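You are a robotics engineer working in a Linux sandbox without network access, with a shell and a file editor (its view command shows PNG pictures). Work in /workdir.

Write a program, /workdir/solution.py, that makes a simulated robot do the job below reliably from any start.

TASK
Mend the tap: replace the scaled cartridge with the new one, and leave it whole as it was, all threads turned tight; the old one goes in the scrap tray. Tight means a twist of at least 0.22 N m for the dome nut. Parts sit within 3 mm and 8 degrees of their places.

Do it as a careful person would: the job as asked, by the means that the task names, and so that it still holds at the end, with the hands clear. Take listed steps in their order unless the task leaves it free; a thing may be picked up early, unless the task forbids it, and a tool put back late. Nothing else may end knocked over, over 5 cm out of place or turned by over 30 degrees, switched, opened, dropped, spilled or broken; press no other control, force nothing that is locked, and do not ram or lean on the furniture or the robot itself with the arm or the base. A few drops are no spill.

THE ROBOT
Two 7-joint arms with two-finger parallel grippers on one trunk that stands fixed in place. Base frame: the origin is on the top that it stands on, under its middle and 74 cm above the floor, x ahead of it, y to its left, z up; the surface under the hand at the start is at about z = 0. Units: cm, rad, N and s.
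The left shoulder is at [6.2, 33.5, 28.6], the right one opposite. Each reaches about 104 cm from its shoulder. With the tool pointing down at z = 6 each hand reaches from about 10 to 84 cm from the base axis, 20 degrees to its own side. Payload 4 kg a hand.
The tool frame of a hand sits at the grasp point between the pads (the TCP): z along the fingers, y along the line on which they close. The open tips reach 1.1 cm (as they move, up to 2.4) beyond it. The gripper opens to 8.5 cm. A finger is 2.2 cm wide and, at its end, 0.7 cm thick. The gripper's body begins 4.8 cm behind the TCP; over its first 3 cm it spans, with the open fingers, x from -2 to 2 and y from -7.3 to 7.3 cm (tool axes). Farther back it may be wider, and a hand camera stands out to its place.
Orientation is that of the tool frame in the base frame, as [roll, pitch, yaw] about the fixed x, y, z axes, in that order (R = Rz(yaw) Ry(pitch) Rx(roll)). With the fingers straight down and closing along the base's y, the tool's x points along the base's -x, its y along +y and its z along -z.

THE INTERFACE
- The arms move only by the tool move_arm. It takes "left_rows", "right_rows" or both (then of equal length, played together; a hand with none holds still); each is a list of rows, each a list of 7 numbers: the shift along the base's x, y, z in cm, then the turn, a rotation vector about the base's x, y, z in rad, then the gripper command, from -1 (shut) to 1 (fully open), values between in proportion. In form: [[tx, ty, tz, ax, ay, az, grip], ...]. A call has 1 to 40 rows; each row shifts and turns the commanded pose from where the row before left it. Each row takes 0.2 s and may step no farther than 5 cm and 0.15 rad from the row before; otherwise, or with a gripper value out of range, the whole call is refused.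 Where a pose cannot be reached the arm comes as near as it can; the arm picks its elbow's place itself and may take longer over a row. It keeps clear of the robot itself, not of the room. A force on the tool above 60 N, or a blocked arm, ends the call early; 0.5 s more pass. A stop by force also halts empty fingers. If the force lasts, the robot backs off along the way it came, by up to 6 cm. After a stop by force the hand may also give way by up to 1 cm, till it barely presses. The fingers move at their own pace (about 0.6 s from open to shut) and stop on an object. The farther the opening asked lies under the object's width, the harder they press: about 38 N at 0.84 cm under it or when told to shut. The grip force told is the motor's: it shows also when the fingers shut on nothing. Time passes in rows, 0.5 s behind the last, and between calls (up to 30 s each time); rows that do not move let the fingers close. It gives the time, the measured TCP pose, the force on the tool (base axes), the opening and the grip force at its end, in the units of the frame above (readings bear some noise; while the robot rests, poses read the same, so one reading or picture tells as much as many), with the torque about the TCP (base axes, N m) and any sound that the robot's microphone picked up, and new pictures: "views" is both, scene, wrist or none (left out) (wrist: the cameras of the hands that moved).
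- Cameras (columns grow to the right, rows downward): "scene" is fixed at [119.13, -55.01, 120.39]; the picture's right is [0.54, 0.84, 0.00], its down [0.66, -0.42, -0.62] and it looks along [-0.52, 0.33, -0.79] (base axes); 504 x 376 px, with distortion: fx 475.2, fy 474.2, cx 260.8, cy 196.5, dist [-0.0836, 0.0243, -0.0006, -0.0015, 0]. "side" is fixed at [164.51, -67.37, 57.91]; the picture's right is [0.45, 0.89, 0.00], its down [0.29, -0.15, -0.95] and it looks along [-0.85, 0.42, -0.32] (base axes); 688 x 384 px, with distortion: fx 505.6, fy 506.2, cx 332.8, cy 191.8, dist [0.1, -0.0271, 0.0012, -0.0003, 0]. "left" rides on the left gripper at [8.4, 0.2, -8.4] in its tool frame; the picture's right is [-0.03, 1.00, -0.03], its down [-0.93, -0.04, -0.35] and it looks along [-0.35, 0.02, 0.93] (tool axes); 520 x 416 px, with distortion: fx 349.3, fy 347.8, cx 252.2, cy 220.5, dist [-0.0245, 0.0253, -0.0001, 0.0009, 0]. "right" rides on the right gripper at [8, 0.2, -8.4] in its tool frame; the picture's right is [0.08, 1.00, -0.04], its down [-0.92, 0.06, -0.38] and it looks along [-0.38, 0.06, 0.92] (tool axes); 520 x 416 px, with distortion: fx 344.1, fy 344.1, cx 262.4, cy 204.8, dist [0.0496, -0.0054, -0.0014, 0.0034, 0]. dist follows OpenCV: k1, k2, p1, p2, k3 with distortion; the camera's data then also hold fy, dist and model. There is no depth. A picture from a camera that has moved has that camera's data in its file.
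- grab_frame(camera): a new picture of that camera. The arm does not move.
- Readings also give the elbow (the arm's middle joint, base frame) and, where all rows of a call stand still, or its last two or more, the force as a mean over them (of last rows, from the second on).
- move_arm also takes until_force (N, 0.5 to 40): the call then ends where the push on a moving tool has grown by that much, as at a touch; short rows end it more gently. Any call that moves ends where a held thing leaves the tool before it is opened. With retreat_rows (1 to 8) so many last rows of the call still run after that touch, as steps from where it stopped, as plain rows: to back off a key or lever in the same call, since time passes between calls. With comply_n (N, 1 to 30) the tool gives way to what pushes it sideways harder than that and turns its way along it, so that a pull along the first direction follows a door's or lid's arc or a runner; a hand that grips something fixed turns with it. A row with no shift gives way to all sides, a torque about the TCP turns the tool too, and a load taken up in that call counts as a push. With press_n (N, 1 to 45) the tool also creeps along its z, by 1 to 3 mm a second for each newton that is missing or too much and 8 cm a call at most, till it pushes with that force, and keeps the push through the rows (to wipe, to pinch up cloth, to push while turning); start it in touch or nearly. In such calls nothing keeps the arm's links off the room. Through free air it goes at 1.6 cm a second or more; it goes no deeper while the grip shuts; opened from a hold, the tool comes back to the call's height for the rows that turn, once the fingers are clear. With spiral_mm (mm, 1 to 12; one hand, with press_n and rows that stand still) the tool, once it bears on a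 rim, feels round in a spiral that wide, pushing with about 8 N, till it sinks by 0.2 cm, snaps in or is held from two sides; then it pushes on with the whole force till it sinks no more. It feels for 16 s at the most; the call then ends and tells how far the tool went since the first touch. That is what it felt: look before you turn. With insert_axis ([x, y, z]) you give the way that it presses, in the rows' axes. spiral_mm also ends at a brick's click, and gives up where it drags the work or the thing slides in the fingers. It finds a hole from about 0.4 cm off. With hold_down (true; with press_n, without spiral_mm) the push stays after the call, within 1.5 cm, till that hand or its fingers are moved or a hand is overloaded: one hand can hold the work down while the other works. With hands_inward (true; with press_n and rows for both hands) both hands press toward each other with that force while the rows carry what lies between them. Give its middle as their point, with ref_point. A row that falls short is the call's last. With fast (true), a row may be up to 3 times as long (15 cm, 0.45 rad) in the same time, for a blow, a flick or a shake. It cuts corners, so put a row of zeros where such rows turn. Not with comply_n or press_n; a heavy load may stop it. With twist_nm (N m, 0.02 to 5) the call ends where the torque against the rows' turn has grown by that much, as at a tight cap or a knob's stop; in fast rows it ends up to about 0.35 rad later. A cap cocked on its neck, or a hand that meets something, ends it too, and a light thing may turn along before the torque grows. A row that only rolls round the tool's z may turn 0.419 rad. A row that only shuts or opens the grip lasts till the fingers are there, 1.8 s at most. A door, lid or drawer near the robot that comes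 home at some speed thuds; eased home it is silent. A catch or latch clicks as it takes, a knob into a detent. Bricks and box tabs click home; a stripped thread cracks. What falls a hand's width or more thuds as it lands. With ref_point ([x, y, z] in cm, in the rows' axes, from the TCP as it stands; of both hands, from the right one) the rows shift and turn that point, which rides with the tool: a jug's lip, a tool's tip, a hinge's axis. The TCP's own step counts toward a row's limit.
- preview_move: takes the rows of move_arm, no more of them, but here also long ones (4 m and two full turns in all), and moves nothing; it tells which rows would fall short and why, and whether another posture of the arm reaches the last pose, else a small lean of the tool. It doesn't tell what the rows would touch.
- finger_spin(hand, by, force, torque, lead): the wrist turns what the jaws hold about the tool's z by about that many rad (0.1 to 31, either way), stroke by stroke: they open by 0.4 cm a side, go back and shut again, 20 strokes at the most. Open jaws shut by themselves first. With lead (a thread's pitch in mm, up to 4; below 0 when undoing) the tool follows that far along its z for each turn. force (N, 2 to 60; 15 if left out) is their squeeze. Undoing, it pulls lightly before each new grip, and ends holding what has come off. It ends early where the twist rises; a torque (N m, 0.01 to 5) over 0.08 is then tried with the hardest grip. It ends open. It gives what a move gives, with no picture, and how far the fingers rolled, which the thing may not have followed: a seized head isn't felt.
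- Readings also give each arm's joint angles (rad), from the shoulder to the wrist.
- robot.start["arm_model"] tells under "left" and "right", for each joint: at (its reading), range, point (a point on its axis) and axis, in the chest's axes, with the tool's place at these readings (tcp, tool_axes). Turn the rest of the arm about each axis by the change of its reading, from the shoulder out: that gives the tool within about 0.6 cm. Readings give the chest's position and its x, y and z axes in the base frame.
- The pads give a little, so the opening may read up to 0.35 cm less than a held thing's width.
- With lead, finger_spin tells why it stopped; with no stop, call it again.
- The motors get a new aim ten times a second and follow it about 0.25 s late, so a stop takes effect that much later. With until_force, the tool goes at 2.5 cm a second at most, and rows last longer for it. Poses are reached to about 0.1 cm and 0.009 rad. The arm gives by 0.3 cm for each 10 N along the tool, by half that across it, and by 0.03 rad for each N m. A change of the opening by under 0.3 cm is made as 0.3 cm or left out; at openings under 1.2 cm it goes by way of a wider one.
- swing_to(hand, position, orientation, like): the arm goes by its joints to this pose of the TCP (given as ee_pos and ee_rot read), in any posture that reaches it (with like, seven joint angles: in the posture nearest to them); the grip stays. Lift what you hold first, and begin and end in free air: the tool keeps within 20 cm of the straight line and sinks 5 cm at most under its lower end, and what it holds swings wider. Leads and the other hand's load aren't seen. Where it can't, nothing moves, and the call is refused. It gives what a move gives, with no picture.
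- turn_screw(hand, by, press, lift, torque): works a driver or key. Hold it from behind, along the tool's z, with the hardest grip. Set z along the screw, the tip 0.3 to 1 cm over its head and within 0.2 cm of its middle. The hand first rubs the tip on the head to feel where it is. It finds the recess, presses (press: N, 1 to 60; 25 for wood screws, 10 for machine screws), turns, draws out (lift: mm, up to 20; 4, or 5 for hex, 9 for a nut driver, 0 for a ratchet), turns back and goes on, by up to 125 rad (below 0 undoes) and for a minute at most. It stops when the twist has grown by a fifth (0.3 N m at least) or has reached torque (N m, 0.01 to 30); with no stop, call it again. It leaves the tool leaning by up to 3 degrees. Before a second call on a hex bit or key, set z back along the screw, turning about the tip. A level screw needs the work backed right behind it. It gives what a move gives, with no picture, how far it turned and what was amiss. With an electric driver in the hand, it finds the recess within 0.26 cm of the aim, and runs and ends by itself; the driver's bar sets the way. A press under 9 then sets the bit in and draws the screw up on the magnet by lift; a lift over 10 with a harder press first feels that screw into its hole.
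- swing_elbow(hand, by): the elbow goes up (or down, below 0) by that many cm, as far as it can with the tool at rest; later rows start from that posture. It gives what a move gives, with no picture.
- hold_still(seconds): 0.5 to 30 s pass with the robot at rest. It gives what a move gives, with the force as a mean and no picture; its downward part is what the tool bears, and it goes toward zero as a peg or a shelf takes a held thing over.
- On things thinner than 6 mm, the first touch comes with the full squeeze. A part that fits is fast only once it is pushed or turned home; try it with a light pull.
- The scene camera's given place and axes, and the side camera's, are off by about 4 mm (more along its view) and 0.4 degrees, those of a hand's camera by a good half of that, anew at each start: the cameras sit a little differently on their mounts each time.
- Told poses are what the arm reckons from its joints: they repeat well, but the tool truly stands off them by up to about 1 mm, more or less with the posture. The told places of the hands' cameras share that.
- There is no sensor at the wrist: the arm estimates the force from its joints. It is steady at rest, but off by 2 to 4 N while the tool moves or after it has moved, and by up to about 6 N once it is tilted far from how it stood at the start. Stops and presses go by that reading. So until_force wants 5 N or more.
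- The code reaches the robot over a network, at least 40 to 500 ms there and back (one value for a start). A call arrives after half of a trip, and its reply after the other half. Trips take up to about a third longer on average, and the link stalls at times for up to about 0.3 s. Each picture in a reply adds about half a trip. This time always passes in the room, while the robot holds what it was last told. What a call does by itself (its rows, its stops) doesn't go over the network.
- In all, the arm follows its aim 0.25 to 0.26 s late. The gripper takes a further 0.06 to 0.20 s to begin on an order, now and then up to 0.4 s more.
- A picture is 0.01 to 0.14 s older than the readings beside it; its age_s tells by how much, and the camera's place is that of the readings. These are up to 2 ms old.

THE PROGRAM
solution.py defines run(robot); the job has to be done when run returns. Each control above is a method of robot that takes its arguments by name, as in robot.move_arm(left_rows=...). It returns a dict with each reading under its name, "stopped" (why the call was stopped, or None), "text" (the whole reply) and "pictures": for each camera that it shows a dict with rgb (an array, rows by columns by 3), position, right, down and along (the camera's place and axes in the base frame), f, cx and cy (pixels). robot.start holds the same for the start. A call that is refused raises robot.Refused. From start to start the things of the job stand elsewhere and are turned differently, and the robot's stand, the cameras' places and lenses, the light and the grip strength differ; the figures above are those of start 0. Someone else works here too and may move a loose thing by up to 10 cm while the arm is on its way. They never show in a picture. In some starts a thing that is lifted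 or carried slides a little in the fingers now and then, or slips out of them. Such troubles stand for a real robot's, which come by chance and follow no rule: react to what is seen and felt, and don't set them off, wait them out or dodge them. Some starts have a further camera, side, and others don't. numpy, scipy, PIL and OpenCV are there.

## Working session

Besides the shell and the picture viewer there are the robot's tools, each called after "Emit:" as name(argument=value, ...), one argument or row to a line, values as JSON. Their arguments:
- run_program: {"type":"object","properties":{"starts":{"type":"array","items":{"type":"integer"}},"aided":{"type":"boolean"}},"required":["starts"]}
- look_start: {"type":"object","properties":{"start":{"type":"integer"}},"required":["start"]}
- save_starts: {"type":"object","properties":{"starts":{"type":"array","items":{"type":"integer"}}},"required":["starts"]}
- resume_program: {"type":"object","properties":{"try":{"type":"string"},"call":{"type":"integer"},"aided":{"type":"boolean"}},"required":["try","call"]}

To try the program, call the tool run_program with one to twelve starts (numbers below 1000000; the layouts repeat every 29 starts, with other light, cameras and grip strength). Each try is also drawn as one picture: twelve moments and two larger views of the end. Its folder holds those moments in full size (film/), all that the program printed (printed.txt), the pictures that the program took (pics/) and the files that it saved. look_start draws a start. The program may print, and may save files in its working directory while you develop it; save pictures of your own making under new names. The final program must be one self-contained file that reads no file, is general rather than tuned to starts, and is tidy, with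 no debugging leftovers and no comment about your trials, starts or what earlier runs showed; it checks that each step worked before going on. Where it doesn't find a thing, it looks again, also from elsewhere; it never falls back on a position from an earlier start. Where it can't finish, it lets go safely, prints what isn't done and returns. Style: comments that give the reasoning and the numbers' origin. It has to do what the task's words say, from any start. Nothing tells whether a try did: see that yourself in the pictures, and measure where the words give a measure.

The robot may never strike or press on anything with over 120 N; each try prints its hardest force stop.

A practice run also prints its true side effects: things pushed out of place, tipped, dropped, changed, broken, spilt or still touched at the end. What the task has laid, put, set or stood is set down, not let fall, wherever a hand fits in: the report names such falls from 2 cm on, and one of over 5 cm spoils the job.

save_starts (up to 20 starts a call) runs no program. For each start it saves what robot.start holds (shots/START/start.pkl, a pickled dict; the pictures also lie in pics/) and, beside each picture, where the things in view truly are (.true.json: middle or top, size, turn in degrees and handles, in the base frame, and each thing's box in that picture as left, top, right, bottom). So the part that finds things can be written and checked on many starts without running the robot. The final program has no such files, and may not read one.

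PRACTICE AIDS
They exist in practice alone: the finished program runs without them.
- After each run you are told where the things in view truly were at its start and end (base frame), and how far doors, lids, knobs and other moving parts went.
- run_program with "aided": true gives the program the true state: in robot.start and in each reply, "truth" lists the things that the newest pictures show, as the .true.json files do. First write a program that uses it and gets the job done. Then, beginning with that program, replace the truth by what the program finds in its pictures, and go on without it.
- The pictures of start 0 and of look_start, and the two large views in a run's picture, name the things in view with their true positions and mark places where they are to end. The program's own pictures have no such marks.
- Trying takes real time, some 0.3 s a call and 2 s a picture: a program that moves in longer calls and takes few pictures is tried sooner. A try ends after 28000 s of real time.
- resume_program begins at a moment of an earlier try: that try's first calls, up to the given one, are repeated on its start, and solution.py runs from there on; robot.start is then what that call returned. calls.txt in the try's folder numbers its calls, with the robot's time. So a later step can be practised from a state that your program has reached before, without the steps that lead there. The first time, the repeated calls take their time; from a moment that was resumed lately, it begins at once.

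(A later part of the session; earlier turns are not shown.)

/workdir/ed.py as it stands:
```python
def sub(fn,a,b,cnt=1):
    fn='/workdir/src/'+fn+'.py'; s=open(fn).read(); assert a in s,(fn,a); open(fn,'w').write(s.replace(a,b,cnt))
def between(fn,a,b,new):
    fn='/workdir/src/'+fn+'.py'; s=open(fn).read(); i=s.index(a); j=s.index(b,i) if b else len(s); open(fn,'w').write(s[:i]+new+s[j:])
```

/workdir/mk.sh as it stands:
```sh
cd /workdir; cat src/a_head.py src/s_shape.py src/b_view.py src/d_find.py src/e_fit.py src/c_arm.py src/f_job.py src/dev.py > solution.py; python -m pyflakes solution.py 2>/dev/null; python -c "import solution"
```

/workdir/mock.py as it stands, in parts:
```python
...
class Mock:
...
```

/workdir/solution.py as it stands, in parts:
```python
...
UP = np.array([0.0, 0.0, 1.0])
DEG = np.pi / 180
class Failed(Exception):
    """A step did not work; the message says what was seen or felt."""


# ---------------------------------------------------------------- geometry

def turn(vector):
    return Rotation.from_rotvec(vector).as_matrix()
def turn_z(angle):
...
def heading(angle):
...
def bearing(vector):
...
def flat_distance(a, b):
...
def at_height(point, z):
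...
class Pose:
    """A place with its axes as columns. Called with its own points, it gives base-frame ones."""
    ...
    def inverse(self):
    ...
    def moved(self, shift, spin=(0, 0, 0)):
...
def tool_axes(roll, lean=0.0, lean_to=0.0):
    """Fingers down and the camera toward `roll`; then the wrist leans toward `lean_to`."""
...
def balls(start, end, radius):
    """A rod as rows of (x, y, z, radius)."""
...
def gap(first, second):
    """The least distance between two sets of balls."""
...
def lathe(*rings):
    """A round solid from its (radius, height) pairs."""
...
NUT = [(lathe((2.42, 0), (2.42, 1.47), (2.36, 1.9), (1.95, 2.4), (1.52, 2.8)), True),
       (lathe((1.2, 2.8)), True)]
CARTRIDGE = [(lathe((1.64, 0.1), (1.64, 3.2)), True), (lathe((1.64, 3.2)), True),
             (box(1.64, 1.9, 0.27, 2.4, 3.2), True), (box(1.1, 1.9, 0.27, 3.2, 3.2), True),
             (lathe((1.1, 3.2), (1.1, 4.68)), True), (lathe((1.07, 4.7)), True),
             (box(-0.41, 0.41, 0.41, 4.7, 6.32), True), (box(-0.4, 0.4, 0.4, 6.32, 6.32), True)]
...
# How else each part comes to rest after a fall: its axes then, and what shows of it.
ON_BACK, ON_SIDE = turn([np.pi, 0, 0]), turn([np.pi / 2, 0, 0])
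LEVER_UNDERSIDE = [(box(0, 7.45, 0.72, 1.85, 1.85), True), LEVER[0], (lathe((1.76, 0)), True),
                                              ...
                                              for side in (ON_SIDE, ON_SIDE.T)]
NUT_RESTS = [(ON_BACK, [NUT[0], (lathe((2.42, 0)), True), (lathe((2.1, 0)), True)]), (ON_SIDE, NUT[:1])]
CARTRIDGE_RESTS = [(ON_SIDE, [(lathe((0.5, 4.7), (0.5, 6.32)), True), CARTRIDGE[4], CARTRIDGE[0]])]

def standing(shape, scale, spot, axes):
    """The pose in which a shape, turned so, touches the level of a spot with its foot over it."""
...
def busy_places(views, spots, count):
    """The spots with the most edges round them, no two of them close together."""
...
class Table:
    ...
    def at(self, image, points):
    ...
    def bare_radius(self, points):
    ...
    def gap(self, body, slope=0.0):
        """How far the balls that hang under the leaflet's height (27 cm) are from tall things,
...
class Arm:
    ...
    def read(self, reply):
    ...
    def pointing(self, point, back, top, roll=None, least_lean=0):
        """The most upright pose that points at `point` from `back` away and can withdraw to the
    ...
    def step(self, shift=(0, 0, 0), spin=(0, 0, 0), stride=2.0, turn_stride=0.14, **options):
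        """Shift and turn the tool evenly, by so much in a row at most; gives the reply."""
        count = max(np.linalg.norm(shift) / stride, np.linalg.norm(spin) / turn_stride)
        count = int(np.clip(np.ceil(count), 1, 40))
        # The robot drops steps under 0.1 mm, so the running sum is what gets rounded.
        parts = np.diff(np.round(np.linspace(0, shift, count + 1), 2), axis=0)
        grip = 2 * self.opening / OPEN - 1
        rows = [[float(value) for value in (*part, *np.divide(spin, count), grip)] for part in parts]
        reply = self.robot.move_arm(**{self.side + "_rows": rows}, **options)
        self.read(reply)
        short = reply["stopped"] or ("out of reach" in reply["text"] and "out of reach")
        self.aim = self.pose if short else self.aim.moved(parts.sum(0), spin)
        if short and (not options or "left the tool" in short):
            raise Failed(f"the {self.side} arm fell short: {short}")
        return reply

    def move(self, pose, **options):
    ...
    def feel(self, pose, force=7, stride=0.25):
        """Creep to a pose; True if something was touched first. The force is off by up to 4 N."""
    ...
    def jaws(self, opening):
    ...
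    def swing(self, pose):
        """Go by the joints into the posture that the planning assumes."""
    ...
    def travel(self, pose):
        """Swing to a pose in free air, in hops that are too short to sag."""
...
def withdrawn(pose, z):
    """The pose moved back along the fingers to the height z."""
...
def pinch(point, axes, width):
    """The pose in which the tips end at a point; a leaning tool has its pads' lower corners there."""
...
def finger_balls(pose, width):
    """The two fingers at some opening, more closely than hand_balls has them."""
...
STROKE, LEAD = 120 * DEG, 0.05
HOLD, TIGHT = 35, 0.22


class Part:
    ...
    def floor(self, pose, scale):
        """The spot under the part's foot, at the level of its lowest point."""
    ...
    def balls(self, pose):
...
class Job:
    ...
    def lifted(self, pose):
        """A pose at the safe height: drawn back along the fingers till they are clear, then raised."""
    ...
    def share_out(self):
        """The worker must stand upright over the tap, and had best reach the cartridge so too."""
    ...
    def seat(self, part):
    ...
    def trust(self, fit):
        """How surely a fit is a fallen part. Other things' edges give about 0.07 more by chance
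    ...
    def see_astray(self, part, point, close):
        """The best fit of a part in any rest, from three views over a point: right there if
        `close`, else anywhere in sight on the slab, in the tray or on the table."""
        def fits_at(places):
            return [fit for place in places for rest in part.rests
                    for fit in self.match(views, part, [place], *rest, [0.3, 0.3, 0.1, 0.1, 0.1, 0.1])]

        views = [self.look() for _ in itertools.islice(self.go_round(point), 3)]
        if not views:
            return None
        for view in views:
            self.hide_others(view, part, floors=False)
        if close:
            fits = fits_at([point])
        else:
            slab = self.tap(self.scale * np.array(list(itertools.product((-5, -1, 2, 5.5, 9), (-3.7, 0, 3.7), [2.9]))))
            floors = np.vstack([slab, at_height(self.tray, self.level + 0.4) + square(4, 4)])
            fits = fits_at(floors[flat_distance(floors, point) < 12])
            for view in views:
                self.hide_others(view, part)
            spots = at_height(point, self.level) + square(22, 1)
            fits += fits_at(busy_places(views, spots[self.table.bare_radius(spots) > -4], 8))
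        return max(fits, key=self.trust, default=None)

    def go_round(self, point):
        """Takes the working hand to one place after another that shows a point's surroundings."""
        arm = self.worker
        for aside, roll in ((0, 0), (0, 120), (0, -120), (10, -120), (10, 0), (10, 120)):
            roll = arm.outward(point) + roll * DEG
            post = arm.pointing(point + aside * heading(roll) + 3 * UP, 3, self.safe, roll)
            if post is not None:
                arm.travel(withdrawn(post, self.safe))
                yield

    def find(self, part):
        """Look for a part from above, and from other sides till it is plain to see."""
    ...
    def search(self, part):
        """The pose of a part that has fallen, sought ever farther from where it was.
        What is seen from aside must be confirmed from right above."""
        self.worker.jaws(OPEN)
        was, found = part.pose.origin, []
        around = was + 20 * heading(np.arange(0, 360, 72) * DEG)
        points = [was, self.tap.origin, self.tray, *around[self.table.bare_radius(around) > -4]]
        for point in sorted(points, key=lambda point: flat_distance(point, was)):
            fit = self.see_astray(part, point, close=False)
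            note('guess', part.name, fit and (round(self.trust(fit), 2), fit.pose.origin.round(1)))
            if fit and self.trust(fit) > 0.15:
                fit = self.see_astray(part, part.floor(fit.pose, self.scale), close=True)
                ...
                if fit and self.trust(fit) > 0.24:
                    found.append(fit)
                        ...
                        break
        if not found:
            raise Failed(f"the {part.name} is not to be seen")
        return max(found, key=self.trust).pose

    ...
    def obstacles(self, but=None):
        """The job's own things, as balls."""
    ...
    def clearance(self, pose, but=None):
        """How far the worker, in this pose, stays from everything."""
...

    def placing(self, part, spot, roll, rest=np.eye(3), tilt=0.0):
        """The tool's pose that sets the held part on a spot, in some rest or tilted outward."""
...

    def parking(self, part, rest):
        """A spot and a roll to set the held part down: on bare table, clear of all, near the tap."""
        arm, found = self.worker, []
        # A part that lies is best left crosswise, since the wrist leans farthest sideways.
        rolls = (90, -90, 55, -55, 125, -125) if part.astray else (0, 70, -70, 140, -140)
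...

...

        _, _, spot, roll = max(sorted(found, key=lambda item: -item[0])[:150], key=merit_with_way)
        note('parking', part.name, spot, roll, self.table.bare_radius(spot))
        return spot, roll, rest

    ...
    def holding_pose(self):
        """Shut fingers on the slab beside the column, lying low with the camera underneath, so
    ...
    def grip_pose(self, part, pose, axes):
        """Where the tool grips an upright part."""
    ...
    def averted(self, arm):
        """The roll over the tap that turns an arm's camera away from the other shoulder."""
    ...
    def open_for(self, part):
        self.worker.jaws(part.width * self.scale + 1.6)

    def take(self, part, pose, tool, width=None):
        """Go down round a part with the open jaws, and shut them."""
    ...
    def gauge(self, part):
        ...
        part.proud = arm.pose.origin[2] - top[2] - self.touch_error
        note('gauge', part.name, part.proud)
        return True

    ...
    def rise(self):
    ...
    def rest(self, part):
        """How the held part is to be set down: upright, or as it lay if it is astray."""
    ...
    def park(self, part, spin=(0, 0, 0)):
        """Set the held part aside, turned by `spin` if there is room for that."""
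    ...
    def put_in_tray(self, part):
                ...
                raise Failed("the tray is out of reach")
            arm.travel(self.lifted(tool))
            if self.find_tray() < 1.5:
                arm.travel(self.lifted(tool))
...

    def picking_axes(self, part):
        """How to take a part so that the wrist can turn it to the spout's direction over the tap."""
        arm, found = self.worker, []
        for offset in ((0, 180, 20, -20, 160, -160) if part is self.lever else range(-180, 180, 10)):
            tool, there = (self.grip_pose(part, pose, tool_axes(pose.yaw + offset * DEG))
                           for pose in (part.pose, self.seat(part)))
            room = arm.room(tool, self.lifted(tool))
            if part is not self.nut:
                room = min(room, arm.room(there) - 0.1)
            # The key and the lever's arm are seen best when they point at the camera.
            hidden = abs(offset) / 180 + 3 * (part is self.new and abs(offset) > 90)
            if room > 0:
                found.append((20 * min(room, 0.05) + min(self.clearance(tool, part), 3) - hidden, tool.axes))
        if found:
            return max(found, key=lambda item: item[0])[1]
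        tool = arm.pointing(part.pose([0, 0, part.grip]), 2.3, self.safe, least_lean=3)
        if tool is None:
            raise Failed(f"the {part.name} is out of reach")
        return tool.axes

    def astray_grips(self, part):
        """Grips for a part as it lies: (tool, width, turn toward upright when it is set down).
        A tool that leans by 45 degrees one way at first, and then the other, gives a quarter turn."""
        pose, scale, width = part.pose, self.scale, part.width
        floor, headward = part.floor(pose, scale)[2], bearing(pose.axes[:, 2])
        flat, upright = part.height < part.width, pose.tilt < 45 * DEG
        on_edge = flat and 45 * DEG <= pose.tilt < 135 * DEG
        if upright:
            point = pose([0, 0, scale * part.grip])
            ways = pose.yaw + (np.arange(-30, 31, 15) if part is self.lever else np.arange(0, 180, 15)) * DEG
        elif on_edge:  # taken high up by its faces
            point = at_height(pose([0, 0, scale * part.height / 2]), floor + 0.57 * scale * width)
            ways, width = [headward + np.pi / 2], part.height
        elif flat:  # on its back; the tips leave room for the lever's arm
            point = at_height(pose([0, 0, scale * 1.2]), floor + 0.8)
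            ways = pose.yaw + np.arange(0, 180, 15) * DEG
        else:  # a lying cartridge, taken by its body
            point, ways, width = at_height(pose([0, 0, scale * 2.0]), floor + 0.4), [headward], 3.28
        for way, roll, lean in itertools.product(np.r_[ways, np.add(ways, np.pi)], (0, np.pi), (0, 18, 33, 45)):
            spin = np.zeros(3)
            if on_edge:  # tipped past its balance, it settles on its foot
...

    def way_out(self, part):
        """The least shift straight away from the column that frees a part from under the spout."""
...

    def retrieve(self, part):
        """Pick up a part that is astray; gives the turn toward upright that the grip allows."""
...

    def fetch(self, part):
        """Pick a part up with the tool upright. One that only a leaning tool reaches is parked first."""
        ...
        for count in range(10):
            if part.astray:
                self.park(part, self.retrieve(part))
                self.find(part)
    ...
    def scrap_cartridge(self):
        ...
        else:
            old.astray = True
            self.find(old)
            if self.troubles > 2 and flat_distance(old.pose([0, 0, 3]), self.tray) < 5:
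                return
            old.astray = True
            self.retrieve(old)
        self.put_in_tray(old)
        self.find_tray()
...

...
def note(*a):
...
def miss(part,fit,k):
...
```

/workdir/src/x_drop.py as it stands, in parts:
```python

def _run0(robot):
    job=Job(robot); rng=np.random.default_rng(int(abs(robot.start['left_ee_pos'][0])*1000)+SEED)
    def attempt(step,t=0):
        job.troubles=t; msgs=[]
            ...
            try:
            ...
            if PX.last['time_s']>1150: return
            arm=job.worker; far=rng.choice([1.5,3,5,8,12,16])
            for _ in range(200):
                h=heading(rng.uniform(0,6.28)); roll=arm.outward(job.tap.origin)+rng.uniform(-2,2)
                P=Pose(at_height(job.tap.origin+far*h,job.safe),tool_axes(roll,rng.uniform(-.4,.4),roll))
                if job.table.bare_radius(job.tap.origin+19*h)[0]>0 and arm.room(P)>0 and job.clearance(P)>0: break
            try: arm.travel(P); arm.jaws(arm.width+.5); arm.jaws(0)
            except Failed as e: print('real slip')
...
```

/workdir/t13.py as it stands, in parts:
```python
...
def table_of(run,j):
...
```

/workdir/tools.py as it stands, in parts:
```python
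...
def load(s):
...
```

View /workdir/v/a.png

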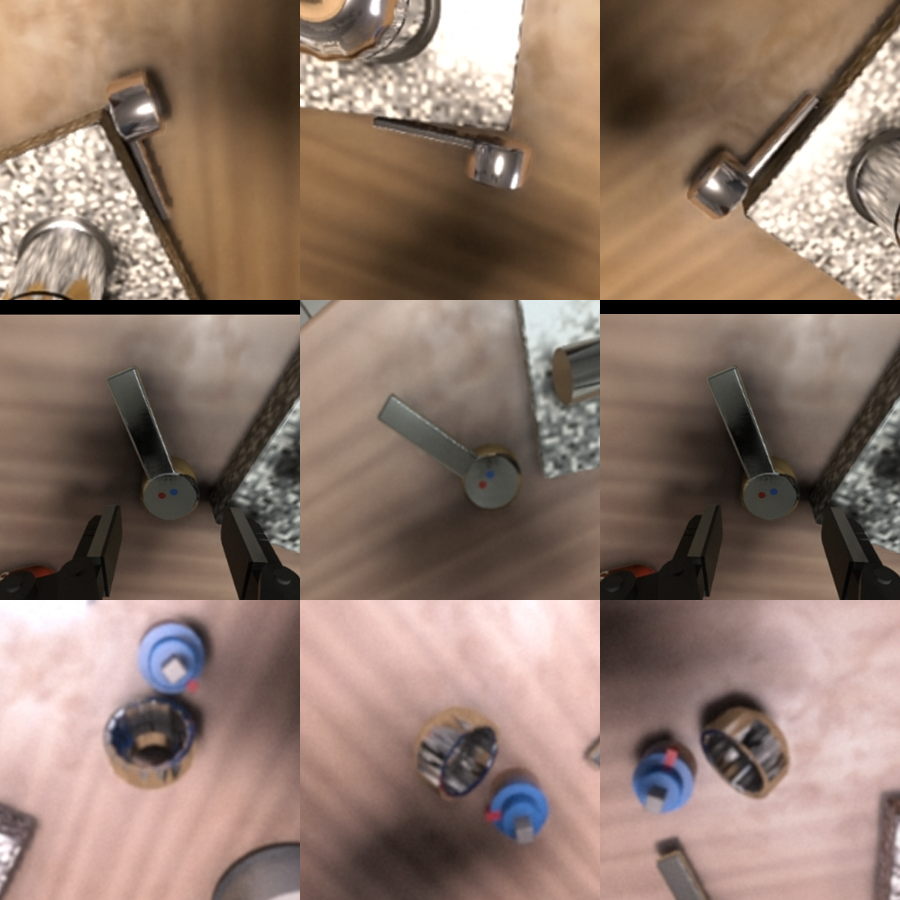

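```bash
cd /workdir && cat > /tmp/e4.py <<'EOF'
import sys; sys.path.insert(0,'/workdir')
from ed import *
sub('a_head','''what was seen or felt."""
''','''what was seen or felt."""


class OutOfReach(Failed):
    """The arm came only as near to a pose as it could."""
''')
between('c_arm','        short = reply["stopped"] or','        return reply\n','''        stopped, short = reply["stopped"], "out of reach" in reply["text"]
        self.aim = self.pose if stopped or short else self.aim.moved(parts.sum(0), spin)
        if stopped and (not options or "left the tool" in stopped):
            raise Failed(f"the {self.side} arm was stopped: {stopped}")
        if short and not options:
            raise OutOfReach(f"the {self.side} arm does not reach where it should")
''')
between('s_shape','NUT_RESTS =','CARTRIDGE_RESTS','''NUT_UNDERSIDE = [NUT[0], (lathe((2.42, 0)), True), (lathe((2.1, 0)), True)]
NUT_RESTS = [(ON_BACK, NUT_UNDERSIDE), (ON_SIDE, NUT[:1]), (ON_DOME, NUT_UNDERSIDE)]
''')
sub('s_shape','ON_BACK, ON_SIDE = turn([np.pi, 0, 0]), turn([np.pi / 2, 0, 0])','ON_BACK, ON_SIDE, ON_DOME = (turn([tilt * DEG, 0, 0]) for tilt in (180, 90, 127))')
sub('f_job','''        note('gauge', part.name, part.proud)
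        return True''','''        note('gauge', part.name, part.proud)
        return part.proud > -0.5  # any lower, it is the part underneath''')
sub('f_job','''                arm.travel(withdrawn(post, self.safe))
''','''                with contextlib.suppress(OutOfReach):
                    arm.travel(withdrawn(post, self.safe))
''')
sub('f_job','''            fits += fits_at(busy_places(views, spots[self.table.bare_radius(spots) > -4], 8))
''','''            busy = busy_places(views, spots[self.table.bare_radius(spots) > -4], 8)
            fits += fits_at([at_height(point, self.level)] + busy)
''')
between('f_job','        points = [was, self.tap.origin','        if not found:\n            raise Failed(f"the {part.name} is not to be seen")','''        # The hand must stay 12 cm from tall things, so what lies near them is seen from aside.
        around = around[(self.table.bare_radius(around) > -4) & (self.table.at(self.table.open, around) > 12)]
        for point in sorted([was, self.tap.origin, self.tray, *around], key=lambda point: flat_distance(point, was)):
            fit = self.see_astray(part, point, close=False)
            note('guess', part.name, fit and (round(self.trust(fit), 2), fit.pose.origin.round(1)))
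            if fit and self.trust(fit) > 0.15 and flat_distance(fit.pose.origin, point) > 4:
                fit = self.see_astray(part, part.floor(fit.pose, self.scale), close=True)
            note('search', fit and (round(self.trust(fit), 2), fit.pose.origin.round(1), round(fit.pose.yaw / DEG), round(fit.pose.tilt / DEG)), miss(part, fit, self.scale))
            if fit and self.trust(fit) > 0.24:
                found.append(fit)
                if self.trust(fit) > 0.3:
                    break
''')
sub('f_job','''    def placing(''','''    def approach(self, tool, but=None):
        """The clearance on the way down to a pose."""
        way = [withdrawn(tool, tool.origin[2] + height) for height in (0, 3.5, 7)] + [self.lifted(tool)]
        return min(self.clearance(pose, but) for pose in way)

    def finger_room(self, tool, part, width):
        """How far the fingers, opened for a part, stay from the slab and the other things."""
        tips = finger_balls(tool, width * self.scale + PLAY)
        outside = np.abs(self.tap.inverse()(tips[:, :3]) / self.scale - [1.85, 0, 0]) - [8.85, 5.6, 2.8]
        return min(outside.max(axis=1).min() * self.scale - tips[0, 3], gap(tips, self.obstacles(part)) + 0.6)

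    def placing(''')
sub('f_job','HOLD, TIGHT = 35, 0.22\n','HOLD, TIGHT, PLAY = 35, 0.22, 1.5\n')
sub('f_job','self.worker.jaws(part.width * self.scale + 1.6)','self.worker.jaws(part.width * self.scale + PLAY)')
between('f_job','        # A part that lies is best left crosswise','        lane = ','''        rolls = (90, -90, 60, -60, 120, -120, 30, -30, 0) if part.astray else (0, 70, -70, 140, -140)
''')
between('f_job','        if not found:\n            return None\n','        note(\'parking\'','''
        def rightable(item):
            """A part that is left lying must lie where the wrist can lean far enough to turn it up."""
            grips = self.astray_grips(part, item[1] * part.held)
            return rest[2, 2] > 0.6 or any(
                self.fitter.room(tool, self.lifted(tool)) > 0.08 and self.approach(tool) > 1
                for tool, _, spin in grips if spin.any())

        def merit_with_way(item):
            way = arm.way(arm.joints, self.lifted(item[1]), 0.2)
            return item[0] + 4 * min(3, self.approach(item[1]), *map(self.clearance, way))

        found.sort(key=lambda item: -item[0])
        found = list(itertools.islice(filter(rightable, found), 40 if part.astray else 150)) or found[:40]
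        if not found:
            return None
        _, _, spot, roll = max(found, key=merit_with_way)
''')
between('f_job','    def picking_axes(','    def way_out(','''    def picking_axes(self, part):
        """How to take an upright part so that the wrist can turn it to the spout's direction over
        the tap. None if the fingers have no room for that."""
        arm, found = self.worker, []
        for offset in ((0, 180, 20, -20, 160, -160) if part is self.lever else range(-180, 180, 10)):
            tool, there = (self.grip_pose(part, pose, tool_axes(pose.yaw + offset * DEG))
                           for pose in (part.pose, self.seat(part)))
            room = arm.room(tool, self.lifted(tool))
            if part is not self.nut:
                room = min(room, arm.room(there) - 0.1)
            # The key and the lever's arm are seen best when they point at the camera.
            hidden = abs(offset) / 180 + 3 * (part is self.new and abs(offset) > 90)
            if room > 0 and self.finger_room(tool, part, part.width) > 0.2:
                found.append((20 * min(room, 0.05) + min(self.clearance(tool, part), 3) - hidden, tool.axes))
        if found:
            return max(found, key=lambda item: item[0])[1]
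        tool = arm.pointing(part.pose([0, 0, part.grip]), 2.3, self.safe, least_lean=3)
        return tool.axes if tool and self.finger_room(tool, part, part.width) > 0.2 else None

    def astray_grips(self, part, pose):
        """Grips for a part however it lies: (tool, width, turn toward upright when it is set down).
        A tool that leans by 45 degrees one way at first, and then the other, gives a quarter turn."""
        def grips(point, width, ways, leans=(0, 18, 33, 45), need=0):
            for way, roll, lean in itertools.product(ways, (0, np.pi), leans):
                angle = min(lean + (47 if roll else 57), need)  # less where the camera comes underneath
                yield (pinch(point, tool_axes(way + roll, lean * DEG, way), self.scale * width), width,
                       (angle > need - 11) * angle * DEG * heading(way - np.pi / 2))

        def on_axis(height):
            return pose([0, 0, self.scale * height])

        tilt, headward, lever = pose.tilt / DEG, bearing(pose.axes[:, 2]), part is self.lever
        ways = pose.yaw + np.arange(0, 360, 15 if lever else 30) * DEG
        if tilt < 45:
            yield from grips(on_axis(part.grip), part.width,
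                             ways[np.abs(np.sin(ways - pose.yaw)) < 0.6] if lever else ways)
        elif tilt > 145:  # the tips end over the lever's arm
            point = on_axis(part.height - 0.8)
            yield from grips(point, part.width, ways[6::12] if lever else ways, (33, 45), 90)
            yield from grips(point, part.width, ways, (0, 18))
        elif part.shape is CARTRIDGE:  # by its body
            point = on_axis(2.0) - 1.25 * UP
            yield from grips(point, 3.28, [headward], need=tilt)
            yield from grips(point, 3.28, [headward + np.pi])
        else:  # tipped up to 42 degrees, a flat part settles on its foot
            point = on_axis(0.35 if lever else 0.8) - 1.25 * UP  # beside the lever's arm
            yield from grips(point, part.width, [headward], (0, 18) if lever else (0, 18, 33, 45), tilt - 42)
            yield from grips(point, part.width, [headward + np.pi], (18, 33))
            if tilt < 110:  # or high up by its faces
                ways = headward + np.array([90, -90]) * DEG
                for tool, width, _ in grips(on_axis(part.height / 2) + 0.25 * UP, part.height, ways):
                    yield tool, width, (tilt - 42) * DEG * heading(headward - np.pi / 2)

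''')
between('f_job','    def retrieve(','    def fetch(','''    def astray_grip(self, part):
        """The best of those grips that has room and has not failed already, or None."""
        found, out = [], self.way_out(part)
        for tool, width, spin in self.astray_grips(part, part.pose):
            room = self.worker.room(tool, self.lifted(tool), tool.moved(out))
            if room > 0 and not any(flat_distance(tool.origin, missed.origin) < 2.5
                                    and np.allclose(tool.axes, missed.axes, atol=0.35) for missed in self.missed):
                clear = min(self.approach(tool, part) + 0.7, self.finger_room(tool, part, width))
                leaning = max(tool.axes[2, 2], (turn(spin) @ tool.axes)[2, 2])
                if clear > 0.1:
                    found.append((2 * min(clear, 1.2) + min(room, 0.3) + 2 * spin.any() - leaning, tool, width, spin))
        return max(found, key=lambda item: item[0])[1:] if found else None

    def drag_clear(self, part):
        """Where the fingers have no room beside a part, their shut tips draw it away by its top."""
        arm, things, found = self.worker, self.obstacles(part), []
        middle = part.pose([0, 0, min(part.height / 2, 1.6) * self.scale])
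        top = at_height(middle, 2 * middle[2] - part.floor(part.pose, self.scale)[2])
        for way, roll, lean in itertools.product(np.arange(0, 360, 20) * DEG, (0, np.pi), (0, 25 * DEG)):
            tool, shift = pinch(top, tool_axes(way + roll, lean, way), 0), 5 * heading(way)
            if arm.room(tool, self.lifted(tool), tool.moved(shift)) > 0:
                free = sum(min(gap(part.balls(part.pose.moved(share * shift)), things), 3) for share in (0.3, 1))
                # The tips are slimmer than hand_balls has them, hence the 2 cm.
                clear = min(self.approach(pose.moved(2 * UP), part) for pose in (tool, tool.moved(shift)))
                if clear > -0.5:
                    bare = min(self.table.bare_radius(middle + shift)[0], 5)
                    found.append((free + min(clear, 2) + 0.4 * bare - lean, tool, shift))
        if not found:
            raise Failed(f"the {part.name} is out of reach")
        _, tool, shift = max(found, key=lambda item: item[0])
        note('drag', part.name, shift, 180 - tool.tilt / DEG)
        arm.travel(self.lifted(tool))
        arm.jaws(0)
        self.come_down(part, tool, 1.5)
        if not arm.feel(tool.moved(-1.5 * UP)):
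            raise Failed(f"the {part.name} is not to be felt")
        arm.step(-0.3 * UP)  # 5 N
        arm.feel(arm.aim.moved(shift), force=15, stride=0.4)
        self.rise()

    def come_down(self, part, tool, height):
        """Come to some height over a pose, ready to stop: there is little room where things fall."""
        for over in (7, height):
            if self.worker.feel(withdrawn(tool, tool.origin[2] + over), force=12, stride=1.0):
                raise Failed(f"the way to the {part.name} is not free")

    def retrieve(self, part):
        """Pick a part up as it lies; gives the turn toward upright that the grip allows."""
        arm, grip = self.worker, self.astray_grip(part)
        for _ in range(2):
            if grip is None:
                self.drag_clear(part)
                self.find(part)
                grip = self.astray_grip(part)
        if grip is None:
            raise Failed(f"the fingers find no room round the {part.name}")
        (tool, width, spin), out = grip, self.way_out(part)
        note('retrieve', part.name, 'width', width, 'lean', 180 - tool.tilt / DEG, 'spin', np.linalg.norm(spin) / DEG, 'out', out)
        self.missed.append(tool)
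        arm.travel(self.lifted(tool))
        arm.jaws(width * self.scale + PLAY)
        self.come_down(part, tool, 3.5)
        self.take(part, part.pose, tool, width)
        self.missed.clear()
        if out.any():
            arm.step(0.6 * UP)
            arm.feel(arm.aim.moved(out), force=12, stride=0.5)
        self.rise()
        return spin

''')
between('f_job','            if part.astray:\n                self.park(part, self.retrieve(part))','            arm.travel(self.lifted(tool))\n            self.open_for','''            axes = None if part.astray else self.picking_axes(part)
            if axes is None:
                self.park(part, self.retrieve(part))
                self.find(part)
                continue
            was, tool = part.pose, self.grip_pose(part, part.pose, axes)
''')
sub('f_job','''                return
            old.astray = True
            self.retrieve(old)''','''                return
            self.retrieve(old)''')
EOF
python /tmp/e4.py && sh mk.sh && sed -i 's/; python -m pyflakes solution.py 2>\/dev\/null//' mk.sh && cat > t14.py <<'EOF'
# offline: grips / drags / parking for random fallen poses in logged layouts
from t13 import *
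from mock import Mock
def trial(a):
    run,seed=a; rng=np.random.default_rng(seed); n=int(run.split('start')[1])
    d=list(rp2(run,'check_tap'))[0]; j0=job(run,d); j=M.Job(Mock(n)); j.tap,j.scale,j.tray=M.Pose(j0.tap.origin,j0.tap.axes),j0.scale,j0.tray; j.table=table_of(run,j)
    j.new.pose=M.Pose(M.at_height(d['TT']['new cartridge']['centre'],j.level),np.eye(3)); j.share_out(); j.helper.travel(j.helper.resting)
    j.worker.aim=M.Pose(M.at_height(j.tap.origin,j.safe),M.tool_axes(j.averted(j.worker))); j.hold=j.holding_pose(); res=[]; home=j.new.pose
    for i in range(6):
        part=[j.lever,j.lever,j.nut,j.new][rng.integers(4)]; j.lever.pose=j.nut.pose=None; j.new.pose=home
        while True:
            r=rng.integers(len(part.rests)); spot=j.tap([rng.uniform(-14,18),rng.uniform(-14,14),0]); P=M.standing(part.shape,j.scale,spot,M.turn_z(rng.uniform(0,6.3))@part.rests[r][0])
            X=j.tap.inverse()(P(np.vstack([p for p,_ in part.shape]+[[[4,0,2]]]*(part is j.lever))*j.scale))/j.scale; o=(np.abs(X[:,:2]-[1.85,0])-[8.85,5.6]).max(1).min()
            if 0<o<(1.5 if i%2 else 9) and j.table.bare_radius(spot)[0]>-3: break
        part.pose=P; part.astray=True; s=f'{part.name[:3]}{P.tilt/DEG:.0f} o{o:.1f}:'; t0=time.time()
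        for step in range(5):
            g=j.astray_grip(part)
            if g is None:
                out=[]; M.note=lambda *a:out.append(a)
                try: j.drag_clear(part)
                except M.Failed as e:
                    if not out: s+=' NODRAG'; break
                part.pose=part.pose.moved(out[0][2]); s+=' drag'; continue
            tool,w,spin=g; j.worker.swing(j.lifted(tool)); part.held=tool.inverse()*part.pose; part.pose=None
            pl=j.parking(part,M.turn(spin)@j.rest(part)) or j.parking(part,j.rest(part))
            if pl is None: s+=' NOPARK'; break
            part.pose=j.placing(part,*pl)*part.held; s+=f' {part.pose.tilt/DEG:.0f}'
            if part.pose.tilt<55*DEG: break
        part.held=None; res.append(s+f' {time.time()-t0:.0f}s')
    return run[4:]+' '+' | '.join(res)
if __name__=='__main__':
    M.note=lambda *a:None
    print('\n'.join(Pool(2).map(trial,[(r,i) for i,r in enumerate(sys.argv[1:])],1)))
EOF
OMP_NUM_THREADS=1 timeout 560 python t14.py 032_start{0,1,3,7,10,19,24} 030_start{5,18,27}
```

```text
start0 new90 o7.1: 0 2s | lev90 o0.6: 43 2s | lev180 o4.5: 100 42 5s | lev180 o1.1: 90 42 5s | lev90 o0.2: drag 42 3s | lev90 o1.2: 42 3s
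start1 lev90 o2.1: 42 2s | lev180 o1.1: drag 180 100 43 8s | dom90 o2.0: 42 1s | new0 o0.9: 0 2s | dom90 o2.6: 43 1s | new90 o1.4: 0 1s
start3 new0 o1.3: 0 4s | lev90 o0.2: 42 3s | dom180 o3.4: 90 42 5s | lev90 o0.4: 42 3s | lev0 o2.4: 0 3s | dom180 o0.8: 90 42 6s
start7 new0 o1.0: 0 3s | lev90 o0.7: 42 2s | dom127 o5.7: 52 1s | lev90 o0.9: 43 2s | lev90 o1.1: 42 2s | dom90 o0.4: 42 2s
start10 dom127 o4.7: 127 42 4s | lev90 o0.4: 43 2s | dom127 o3.4: 127 47 4s | new0 o0.7: 0 2s | dom127 o0.8: 52 1s | lev90 o0.0: 42 1s
start19 dom0 o6.2: 0 4s | new0 o1.2: 0 3s | lev90 o5.0: 42 3s | lev90 o1.2: 42 3s | new0 o0.1: 0 2s | new90 o0.2: drag 0 3s
start24 lev90 o1.9: 42 1s | new0 o1.3: 0 2s | dom127 o1.9: 127 42 3s | new90 o1.4: drag drag 90 0 4s | dom180 o2.8: 90 42 4s | lev0 o0.4: 0 2s
start5 new90 o0.7: 90 0 6s | lev90 o0.9: drag 42 2s | dom180 o4.6: 100 42 5s | dom180 o1.2: 90 42 5s | dom90 o4.8: 42 3s | dom90 o1.2: 42 2s
start18 dom180 o3.3: 90 43 4s | dom0 o0.1: 0 2s | new0 o2.4: 0 2s | dom90 o0.2: 43 2s | dom90 o3.4: 42 2s | lev90 o0.7: 43 2s
start27 lev90 o2.2: 42 1s | new0 o0.9: 0 2s | lev0 o3.6: 0 2s | lev0 o0.2: 0 2s | lev90 o4.8: 42 1s | new0 o0.8: 0 2s
```

```bash
cd /workdir && python - <<'EOF'
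s=open('src/x_drop.py').read()
s=s.replace("\ndef _run0(robot):\n","\n_real=_run0\ndef _run0(robot):\n    if round(robot.start['left_ee_pos'][0],2) not in KEYS: return _real(robot)\n")
s=s.replace("far=rng.choice([1.5,3,5,8,12,16])","far=rng.choice([6.5,7.5,9]); high=rng.uniform(12,19)")
s=s.replace("if job.table.bare_radius(job.tap.origin+19*h)[0]>0 and arm.room(P)>0 and job.clearance(P)>0: break","Q=Pose(at_height(P.origin,high),P.axes)\n                if job.table.bare_radius(job.tap.origin+19*h)[0]>0 and arm.room(P,Q)>0 and job.clearance(Q)>0 and gap(part.balls(Q*part.held),job.obstacles())>-.5: break\n            else: Q=P")
s=s.replace("try: arm.travel(P);","try: arm.travel(P); arm.move(Q);").replace("uniform(-.4,.4)","uniform(-.6,.6)").replace("SEED=0","SEED=1").replace(">1150",">950")
open('src/x_drop.py','w').write(s)
EOF
cat > mkdrop.sh <<'EOF'
# mkdrop.sh starts... : solution.py = real job, but the drop experiment on these starts
cd /workdir; sh mk.sh; cat src/x_drop.py >> solution.py
python -c "
import sys; from tools import *
print('KEYS=',[round(float(load(int(n))['left_ee_pos'][0]),2) for n in sys.argv[1:]])" "$@" >> solution.py; python -c "import solution"; tail -1 solution.py
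EOF
sh mkdrop.sh 7 1 13 23 5
```

```text
KEYS= [42.47, 38.27, 43.16, 37.46, 38.99]
```

Emit:
run_program(
  starts=[9,10,12,18,21,26,27,7,1,13,23,5],
  aided=true,
)

```text
start 9: the program ran to its end; ended at 928 s after 530 calls; force stops 0; side effects: none; picture: runs/033_start9/film.png
truly, at the start (base frame, cm): mixer tap body middle [51.2, 21.8, 5.5], turned 167.0 degrees; new cartridge middle [71.3, 15.1, 3.2], turned 176.0 degrees; dome nut middle [53.1, 21.4, 11.1], turned 167.0 degrees; tap lever middle [50.3, 22.1, 14.3], turned 167.0 degrees; scaled cartridge middle [53.0, 21.5, 11.4], turned 167.0 degrees; scrap tray top [24.2, 12.3, 0.4], turned -153.0 degrees; mixer tap leaflet middle [44.2, -19.3, 13.2], turned 180.0 degrees; scrap tray middle [24.2, 12.3, 1.1], turned -153.0 degrees
truly, at the end (base frame, cm): mixer tap body middle [51.3, 21.9, 5.5], turned 167.0 degrees; new cartridge middle [53.0, 21.5, 11.4], turned 168.0 degrees; dome nut middle [53.1, 21.5, 11.1], turned -56.0 degrees; tap lever middle [50.3, 22.1, 14.3], turned 168.0 degrees; scaled cartridge middle [24.5, 12.5, 3.6], turned 71.0 degrees; scrap tray top [24.2, 12.3, 0.4], turned -153.0 degrees; baby muslin middle [8.8, -71.2, 13.9], its own corners [[23.3, -58.0, 13.9], [-4.5, -56.6, 14.0], [-5.2, -84.0, 13.9], [21.6, -85.6, 14.0]], 100% lying open; ironing board middle [5.8, -71.1, -30.2], turned 177.0 degrees
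Trouble with 'take the dome nut off': the left arm was stopped: stopped in row 11 (left hand): the held thing left the tool; the commanded pose is now the measured one
Trouble with 'take the dome nut off': the left arm was stopped: stopped in row 3 (left hand): the held thing left the tool; the commanded pose is now the measured one
Trouble with 'tighten the dome nut': the left arm was stopped: stopped in row 6 (left hand): the held thing left the tool; the commanded pose is now the measured one
The tap is mended.
calls 530 pics 59 cpu 28

start 10: the program ran to its end; ended at 764 s after 444 calls; force stops 0; side effects: none; picture: runs/033_start10/film.png
truly, at the start (base frame, cm): mixer tap body middle [30.6, -4.1, 4.4], turned 60.0 degrees; new cartridge middle [18.3, -24.0, 2.2], turned 100.0 degrees; dome nut middle [29.6, -5.8, 9.9], turned 60.0 degrees; tap lever middle [31.1, -3.3, 13.0], turned 60.0 degrees; scrap tray top [18.8, 25.0, -0.6], turned 100.0 degrees; scrap tray middle [18.8, 25.0, 0.2], turned 100.0 degrees
truly, at the end (base frame, cm): mixer tap body middle [30.5, -4.1, 4.4], turned 59.0 degrees; new cartridge middle [29.7, -5.6, 10.1], turned 60.0 degrees; dome nut middle [29.6, -5.7, 9.9], turned -139.0 degrees; tap lever middle [31.0, -3.2, 13.0], turned 60.0 degrees; scaled cartridge middle [18.8, 25.8, 2.6], turned -4.0 degrees; scrap tray top [18.8, 25.0, -0.6], turned 100.0 degrees
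The tap is mended.
calls 444 pics 47 cpu 13

start 12: the program ran to its end; ended at 797 s after 441 calls; force stops 0; side effects: none; picture: runs/033_start12/film.png
truly, at the start (base frame, cm): mixer tap body middle [33.8, -8.0, 4.8], turned 91.0 degrees; new cartridge middle [25.2, -27.2, 2.7], turned 87.0 degrees; dome nut middle [33.8, -9.9, 10.4], turned 29.0 degrees; tap lever middle [33.8, -7.1, 13.4], turned 91.0 degrees; scrap tray top [19.4, 15.2, -0.1], turned 115.0 degrees; scrap tray middle [19.4, 15.2, 0.6], turned 115.0 degrees
truly, at the end (base frame, cm): mixer tap body middle [33.8, -8.0, 4.8], turned 91.0 degrees; new cartridge middle [33.8, -9.7, 10.6], turned 91.0 degrees; dome nut middle [33.8, -9.9, 10.3], turned -142.0 degrees; tap lever middle [33.7, -7.1, 13.4], turned 93.0 degrees; scaled cartridge middle [19.8, 15.1, 3.1], turned 0.0 degrees; scrap tray top [19.4, 15.2, -0.1], turned 115.0 degrees
The tap is mended.
calls 441 pics 47 cpu 12

start 18: the program ran to its end; ended at 1375 s after 687 calls; force stops 0; side effects: none; picture: runs/033_start18/film.png
truly, at the start (base frame, cm): mixer tap body middle [29.2, 1.6, 5.1], turned 86.0 degrees; new cartridge middle [14.6, -16.3, 2.7], turned 64.0 degrees; dome nut middle [29.0, -0.5, 11.0], turned 86.0 degrees; tap lever middle [29.2, 2.6, 14.4], turned 86.0 degrees; scrap tray top [22.0, 32.0, -0.4], turned 82.0 degrees; scrap tray middle [22.0, 32.0, 0.3], turned 82.0 degrees
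truly, at the end (base frame, cm): mixer tap body middle [29.2, 1.6, 5.1], turned 86.0 degrees; new cartridge middle [29.0, -0.3, 11.3], turned 85.0 degrees; dome nut middle [29.0, -0.4, 11.0], turned 124.0 degrees; tap lever middle [29.3, 2.6, 14.4], turned 86.0 degrees; scaled cartridge middle [23.2, 32.3, 3.1], turned 33.0 degrees; scrap tray top [22.0, 32.0, -0.4], turned 82.0 degrees
Trouble with 'take the dome nut off': the left arm was stopped: stopped (left hand): the held thing left the tool; the commanded pose is now the measured one
Trouble with 'tighten the dome nut': the jaws shut to 4.5 cm, which is not the dome nut
The tap is mended.
calls 687 pics 62 cpu 24

start 21: the program ran to its end; ended at 1065 s after 574 calls; force stops 0; side effects: none; picture: runs/033_start21/film.png
truly, at the start (base frame, cm): mixer tap body middle [30.4, -15.6, 5.0], turned 86.0 degrees; new cartridge middle [25.8, -38.4, 2.7], turned 115.0 degrees; dome nut middle [30.3, -17.6, 10.9], turned 162.0 degrees; tap lever middle [30.5, -14.6, 14.3], turned 86.0 degrees; scaled cartridge middle [30.3, -17.4, 11.2], turned 86.0 degrees; scrap tray top [17.4, 10.6, -0.3], turned 64.0 degrees
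truly, at the end (base frame, cm): mixer tap body middle [27.9, -17.7, 5.0], turned 118.0 degrees; dome nut middle [28.8, -19.4, 10.9], turned -137.0 degrees; tap lever middle [27.5, -16.7, 14.3], turned 116.0 degrees; scaled cartridge middle [17.7, 10.5, 3.1], turned -147.0 degrees; scrap tray top [17.4, 10.6, -0.3], turned 64.0 degrees
Trouble with 'take the dome nut off': the left arm was stopped: stopped in row 8 (left hand): the held thing left the tool; the commanded pose is now the measured one
Trouble with 'take the dome nut off': the left arm was stopped: stopped in row 15 (left hand): the held thing left the tool; the commanded pose is now the measured one
The tap is mended.
calls 574 pics 56 cpu 18

start 26: the program ran to its end; ended at 885 s after 486 calls; force stops 0; side effects: none; picture: runs/033_start26/film.png
truly, at the start (base frame, cm): mixer tap body middle [58.3, 29.5, 5.3], turned -177.0 degrees; new cartridge middle [76.5, 17.7, 3.0], turned 177.0 degrees; dome nut middle [60.3, 29.7, 11.1], turned -177.0 degrees; tap lever middle [57.3, 29.5, 14.5], turned -177.0 degrees; scaled cartridge middle [60.1, 29.7, 11.4], turned -177.0 degrees; scrap tray top [23.5, 16.9, 0.0], turned 144.0 degrees; mixer tap leaflet middle [46.8, -20.2, 12.9], turned 179.0 degrees; scrap tray middle [23.5, 16.9, 0.8], turned 144.0 degrees
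truly, at the end (base frame, cm): mixer tap body middle [58.3, 29.6, 5.3], turned -176.0 degrees; new cartridge middle [60.1, 29.7, 11.4], turned -176.0 degrees; dome nut middle [60.3, 29.7, 11.1], turned -98.0 degrees; tap lever middle [57.3, 29.6, 14.5], turned -176.0 degrees; scaled cartridge middle [23.9, 17.5, 3.4], turned 93.0 degrees; scrap tray top [23.5, 16.9, 0.0], turned 144.0 degrees; baby muslin middle [11.6, -72.1, 13.6], its own corners [[26.0, -58.8, 13.6], [-1.8, -57.7, 13.7], [-2.2, -85.1, 13.6], [24.6, -86.4, 13.7]], 100% lying open; ironing board middle [8.7, -72.0, -30.5], turned 178.0 degrees
The tap is mended.
calls 486 pics 49 cpu 17

start 27: the program ran to its end; ended at 1011 s after 487 calls; force stops 0; side effects: none; picture: runs/033_start27/film.png
truly, at the start (base frame, cm): mixer tap body middle [22.9, -15.3, 5.7], turned 93.0 degrees; new cartridge middle [21.5, -37.3, 3.4], turned 91.0 degrees; dome nut middle [23.0, -17.3, 11.7], turned 128.0 degrees; tap lever middle [22.8, -14.3, 14.8], turned 93.0 degrees; scrap tray top [23.9, 7.4, 0.4], turned 101.0 degrees; scrap tray middle [23.9, 7.4, 1.1], turned 101.0 degrees
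truly, at the end (base frame, cm): mixer tap body middle [23.0, -14.6, 5.7], turned 87.0 degrees; new cartridge middle [23.0, -16.4, 11.8], turned 92.0 degrees; dome nut middle [22.9, -16.6, 11.5], turned 133.0 degrees; tap lever middle [23.1, -13.6, 14.9], turned 87.0 degrees; scaled cartridge middle [24.1, 7.5, 3.8], turned 9.0 degrees; scrap tray top [23.9, 7.4, 0.4], turned 101.0 degrees
The tap is mended.
calls 487 pics 52 cpu 17

start 7: the program ran to its end; ended at 1760 s after 800 calls; force stops 0; side effects: mixer nut on the floor; mixer cartridge is still touched; picture: runs/033_start7/film.png
truly, at the start (base frame, cm): mixer tap body middle [38.9, 38.8, 4.9], turned -151.0 degrees; new cartridge middle [65.6, 34.0, 2.6], turned -142.0 degrees; dome nut middle [40.6, 39.7, 10.8], turned 175.0 degrees; tap lever middle [38.0, 38.3, 13.9], turned -151.0 degrees; scrap tray top [17.1, 20.6, -0.3], turned -169.0 degrees; mixer tap leaflet middle [48.7, -7.5, 12.6], turned -149.0 degrees; scrap tray middle [17.1, 20.6, 0.4], turned -169.0 degrees
truly, at the end (base frame, cm): mixer tap body middle [38.8, 38.9, 4.9], turned -150.0 degrees; new cartridge middle [65.7, 34.0, 17.5], turned -142.0 degrees; dome nut middle [26.1, 134.8, -72.4], turned 100.0 degrees; tap lever middle [54.0, 17.3, 0.5], turned -125.0 degrees; scaled cartridge middle [40.4, 39.8, 10.9], turned -150.0 degrees; scrap tray top [17.1, 20.6, -0.3], turned -169.0 degrees; baby muslin middle [29.5, -67.8, 13.3], its own corners [[39.5, -50.9, 13.3], [12.5, -57.7, 13.4], [19.8, -84.1, 13.3], [45.9, -77.8, 13.4]], 100% lying open; ironing board middle [26.6, -68.5, -30.8], turned -166.0 degrees
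dome nut 172 7.5 ([-35.4, -89.1, -71.7], 116, 127) LOST 1388 ['467:the dome nut is not to be felt', '618:the dome nut is out of reach', '780:the dome nut is not to be seen']
calls 800 pics 153 cpu 243

start 1: the program ran to its end; ended at 1560 s after 544 calls; force stops 0; side effects: none; picture: runs/033_start1/film.png
truly, at the start (base frame, cm): mixer tap body middle [27.7, 2.6, 5.1], turned 71.0 degrees; new cartridge middle [13.0, -14.5, 2.7], turned 90.0 degrees; dome nut middle [27.1, 0.7, 11.1], turned -84.0 degrees; tap lever middle [28.0, 3.6, 14.4], turned 71.0 degrees; scaled cartridge middle [27.1, 0.9, 11.3], turned 71.0 degrees; scrap tray top [22.5, 36.4, -0.3], turned 52.0 degrees; scrap tray middle [22.5, 36.4, 0.3], turned 52.0 degrees
truly, at the end (base frame, cm): mixer tap body middle [27.7, 2.6, 5.1], turned 71.0 degrees; new cartridge middle [13.0, -14.5, 2.7], turned 90.0 degrees; dome nut middle [27.1, 0.7, 11.1], turned -84.0 degrees; tap lever middle [22.8, -28.8, 0.5], turned -51.0 degrees; scaled cartridge middle [27.1, 0.8, 11.3], turned 72.0 degrees; scrap tray top [22.5, 36.4, -0.3], turned 52.0 degrees
lever first False ['73:l; the commanded pose is now the measured one', '130:l; the commanded pose is now the measured one', '502:l; the commanded pose is now the measured one', '544:the left arm does not reach where it should']
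calls 544 pics 101 cpu 564

start 13: the program ran to its end; ended at 1090 s after 454 calls; force stops 0; side effects: mixer cartridge is still touched; picture: runs/033_start13/film.png
truly, at the start (base frame, cm): mixer tap body middle [47.0, 23.8, 5.3], turned -178.0 degrees; new cartridge middle [66.8, 20.9, 2.9], turned -157.0 degrees; dome nut middle [49.0, 23.9, 11.1], turned -178.0 degrees; tap lever middle [45.9, 23.8, 14.6], turned -178.0 degrees; scaled cartridge middle [48.8, 23.9, 11.4], turned -178.0 degrees; scrap tray top [24.8, 13.3, -0.1], turned -179.0 degrees; mixer tap leaflet middle [46.9, -17.7, 12.7], turned 174.0 degrees; scrap tray middle [24.8, 13.3, 0.6], turned -179.0 degrees
truly, at the end (base frame, cm): mixer tap body middle [46.9, 23.9, 5.3], turned -178.0 degrees; new cartridge middle [66.2, 31.4, 18.4], turned 142.0 degrees; dome nut middle [48.9, 24.0, 11.1], turned -178.0 degrees; tap lever middle [53.9, 17.2, 2.8], turned -83.0 degrees; scrap tray top [24.8, 13.3, -0.1], turned -179.0 degrees; baby muslin middle [11.9, -71.9, 13.5], its own corners [[25.6, -57.9, 13.4], [-2.2, -58.2, 13.6], [-1.3, -85.5, 13.4], [25.6, -85.5, 13.6]], 100% lying open; ironing board middle [9.0, -71.9, -30.7], turned -179.0 degrees
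lever 87 6.5 ([-4.8, 6.8, 3.4], 95, 47) LOST 392 ['186:the lever is out of reach', '206:the lever is out of reach', '226:the lever is out of reach']
real slip
new cartridge 254 7.5 ([-12.2, 4.5, 1.8], -150, 90) OK 454 ['336:the left arm does not reach where it should']
calls 454 pics 84 cpu 426

start 23: the program ran to its end; ended at 1317 s after 668 calls; force stops 0; side effects: mixer cartridge is still touched; picture: runs/033_start23/film.png
truly, at the start (base frame, cm): mixer tap body middle [26.2, 2.1, 5.0], turned 85.0 degrees; new cartridge middle [15.5, -12.1, 2.8], turned 73.0 degrees; dome nut middle [26.1, 0.2, 10.5], turned -107.0 degrees; tap lever middle [26.3, 3.0, 13.6], turned 85.0 degrees; scrap tray top [25.8, 31.5, 0.0], turned 53.0 degrees; scrap tray middle [25.8, 31.5, 0.7], turned 53.0 degrees
truly, at the end (base frame, cm): mixer tap body middle [26.2, 2.1, 5.0], turned 85.0 degrees; new cartridge middle [15.6, -12.1, 17.0], turned 73.0 degrees; dome nut middle [38.7, 45.2, 1.0], turned 73.0 degrees; tap lever middle [23.2, -17.3, 0.8], turned -178.0 degrees; scaled cartridge middle [26.1, 0.4, 10.7], turned 85.0 degrees; scrap tray top [25.8, 31.5, 0.0], turned 53.0 degrees
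dome nut 165 7.5 None OK 289 
dome nut 308 6.5 ([-4.5, 3.5, 4.2], -30, 0) OK 271 ['394:l; the commanded pose is now the measured one']
dome nut 453 9.0 None OK 394 ['524:aws shut to 0.0 cm, which is not the dome nut']
calls 668 pics 98 cpu 132

start 5: the program ran to its end; ended at 1297 s after 535 calls; force stops 0; side effects: mixer lever is still touched; mixer lever was dropped, not set down; picture: runs/033_start5/film.png
truly, at the start (base frame, cm): mixer tap body middle [62.1, 18.2, 5.3], turned 166.0 degrees; new cartridge middle [76.7, 1.2, 3.1], turned 177.0 degrees; dome nut middle [63.9, 17.8, 10.7], turned 166.0 degrees; tap lever middle [61.2, 18.5, 13.8], turned 166.0 degrees; scrap tray top [30.0, 13.5, 0.4], turned 169.0 degrees; scrap tray middle [30.0, 13.5, 1.0], turned 169.0 degrees; mixer tap leaflet middle [52.3, -30.8, 13.2], turned -179.0 degrees
truly, at the end (base frame, cm): mixer tap body middle [62.1, 18.3, 5.3], turned 166.0 degrees; new cartridge middle [76.7, 1.2, 3.1], turned 177.0 degrees; dome nut middle [63.9, 17.8, 10.7], turned 166.0 degrees; tap lever middle [48.1, 8.8, 18.3], turned 105.0 degrees; scaled cartridge middle [63.8, 17.8, 11.0], turned 166.0 degrees; scrap tray top [30.0, 13.5, 0.4], turned 169.0 degrees; scrap tray middle [30.0, 13.5, 1.0], turned 169.0 degrees; baby muslin middle [-0.4, -74.3, 14.0], its own corners [[16.0, -63.6, 13.9], [-11.2, -57.8, 14.1], [-16.2, -84.7, 13.9], [10.0, -90.5, 14.1]], 100% lying open; mixer tap leaflet middle [52.3, -30.8, 13.2], turned -179.0 degrees; ironing board middle [-3.3, -73.7, -30.2], turned 168.0 degrees
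lever 86 6.5 ([-2.9, 11.0, 1.1], -176, 0) OK 129 
lever 154 6.5 ([3.5, 8.8, 1.1], -173, 180) OK 382 
lever 312 9.0 ([7.0, 28.6, 1.1], -45, 180) OK 629 
calls 535 pics 101 cpu 527
```

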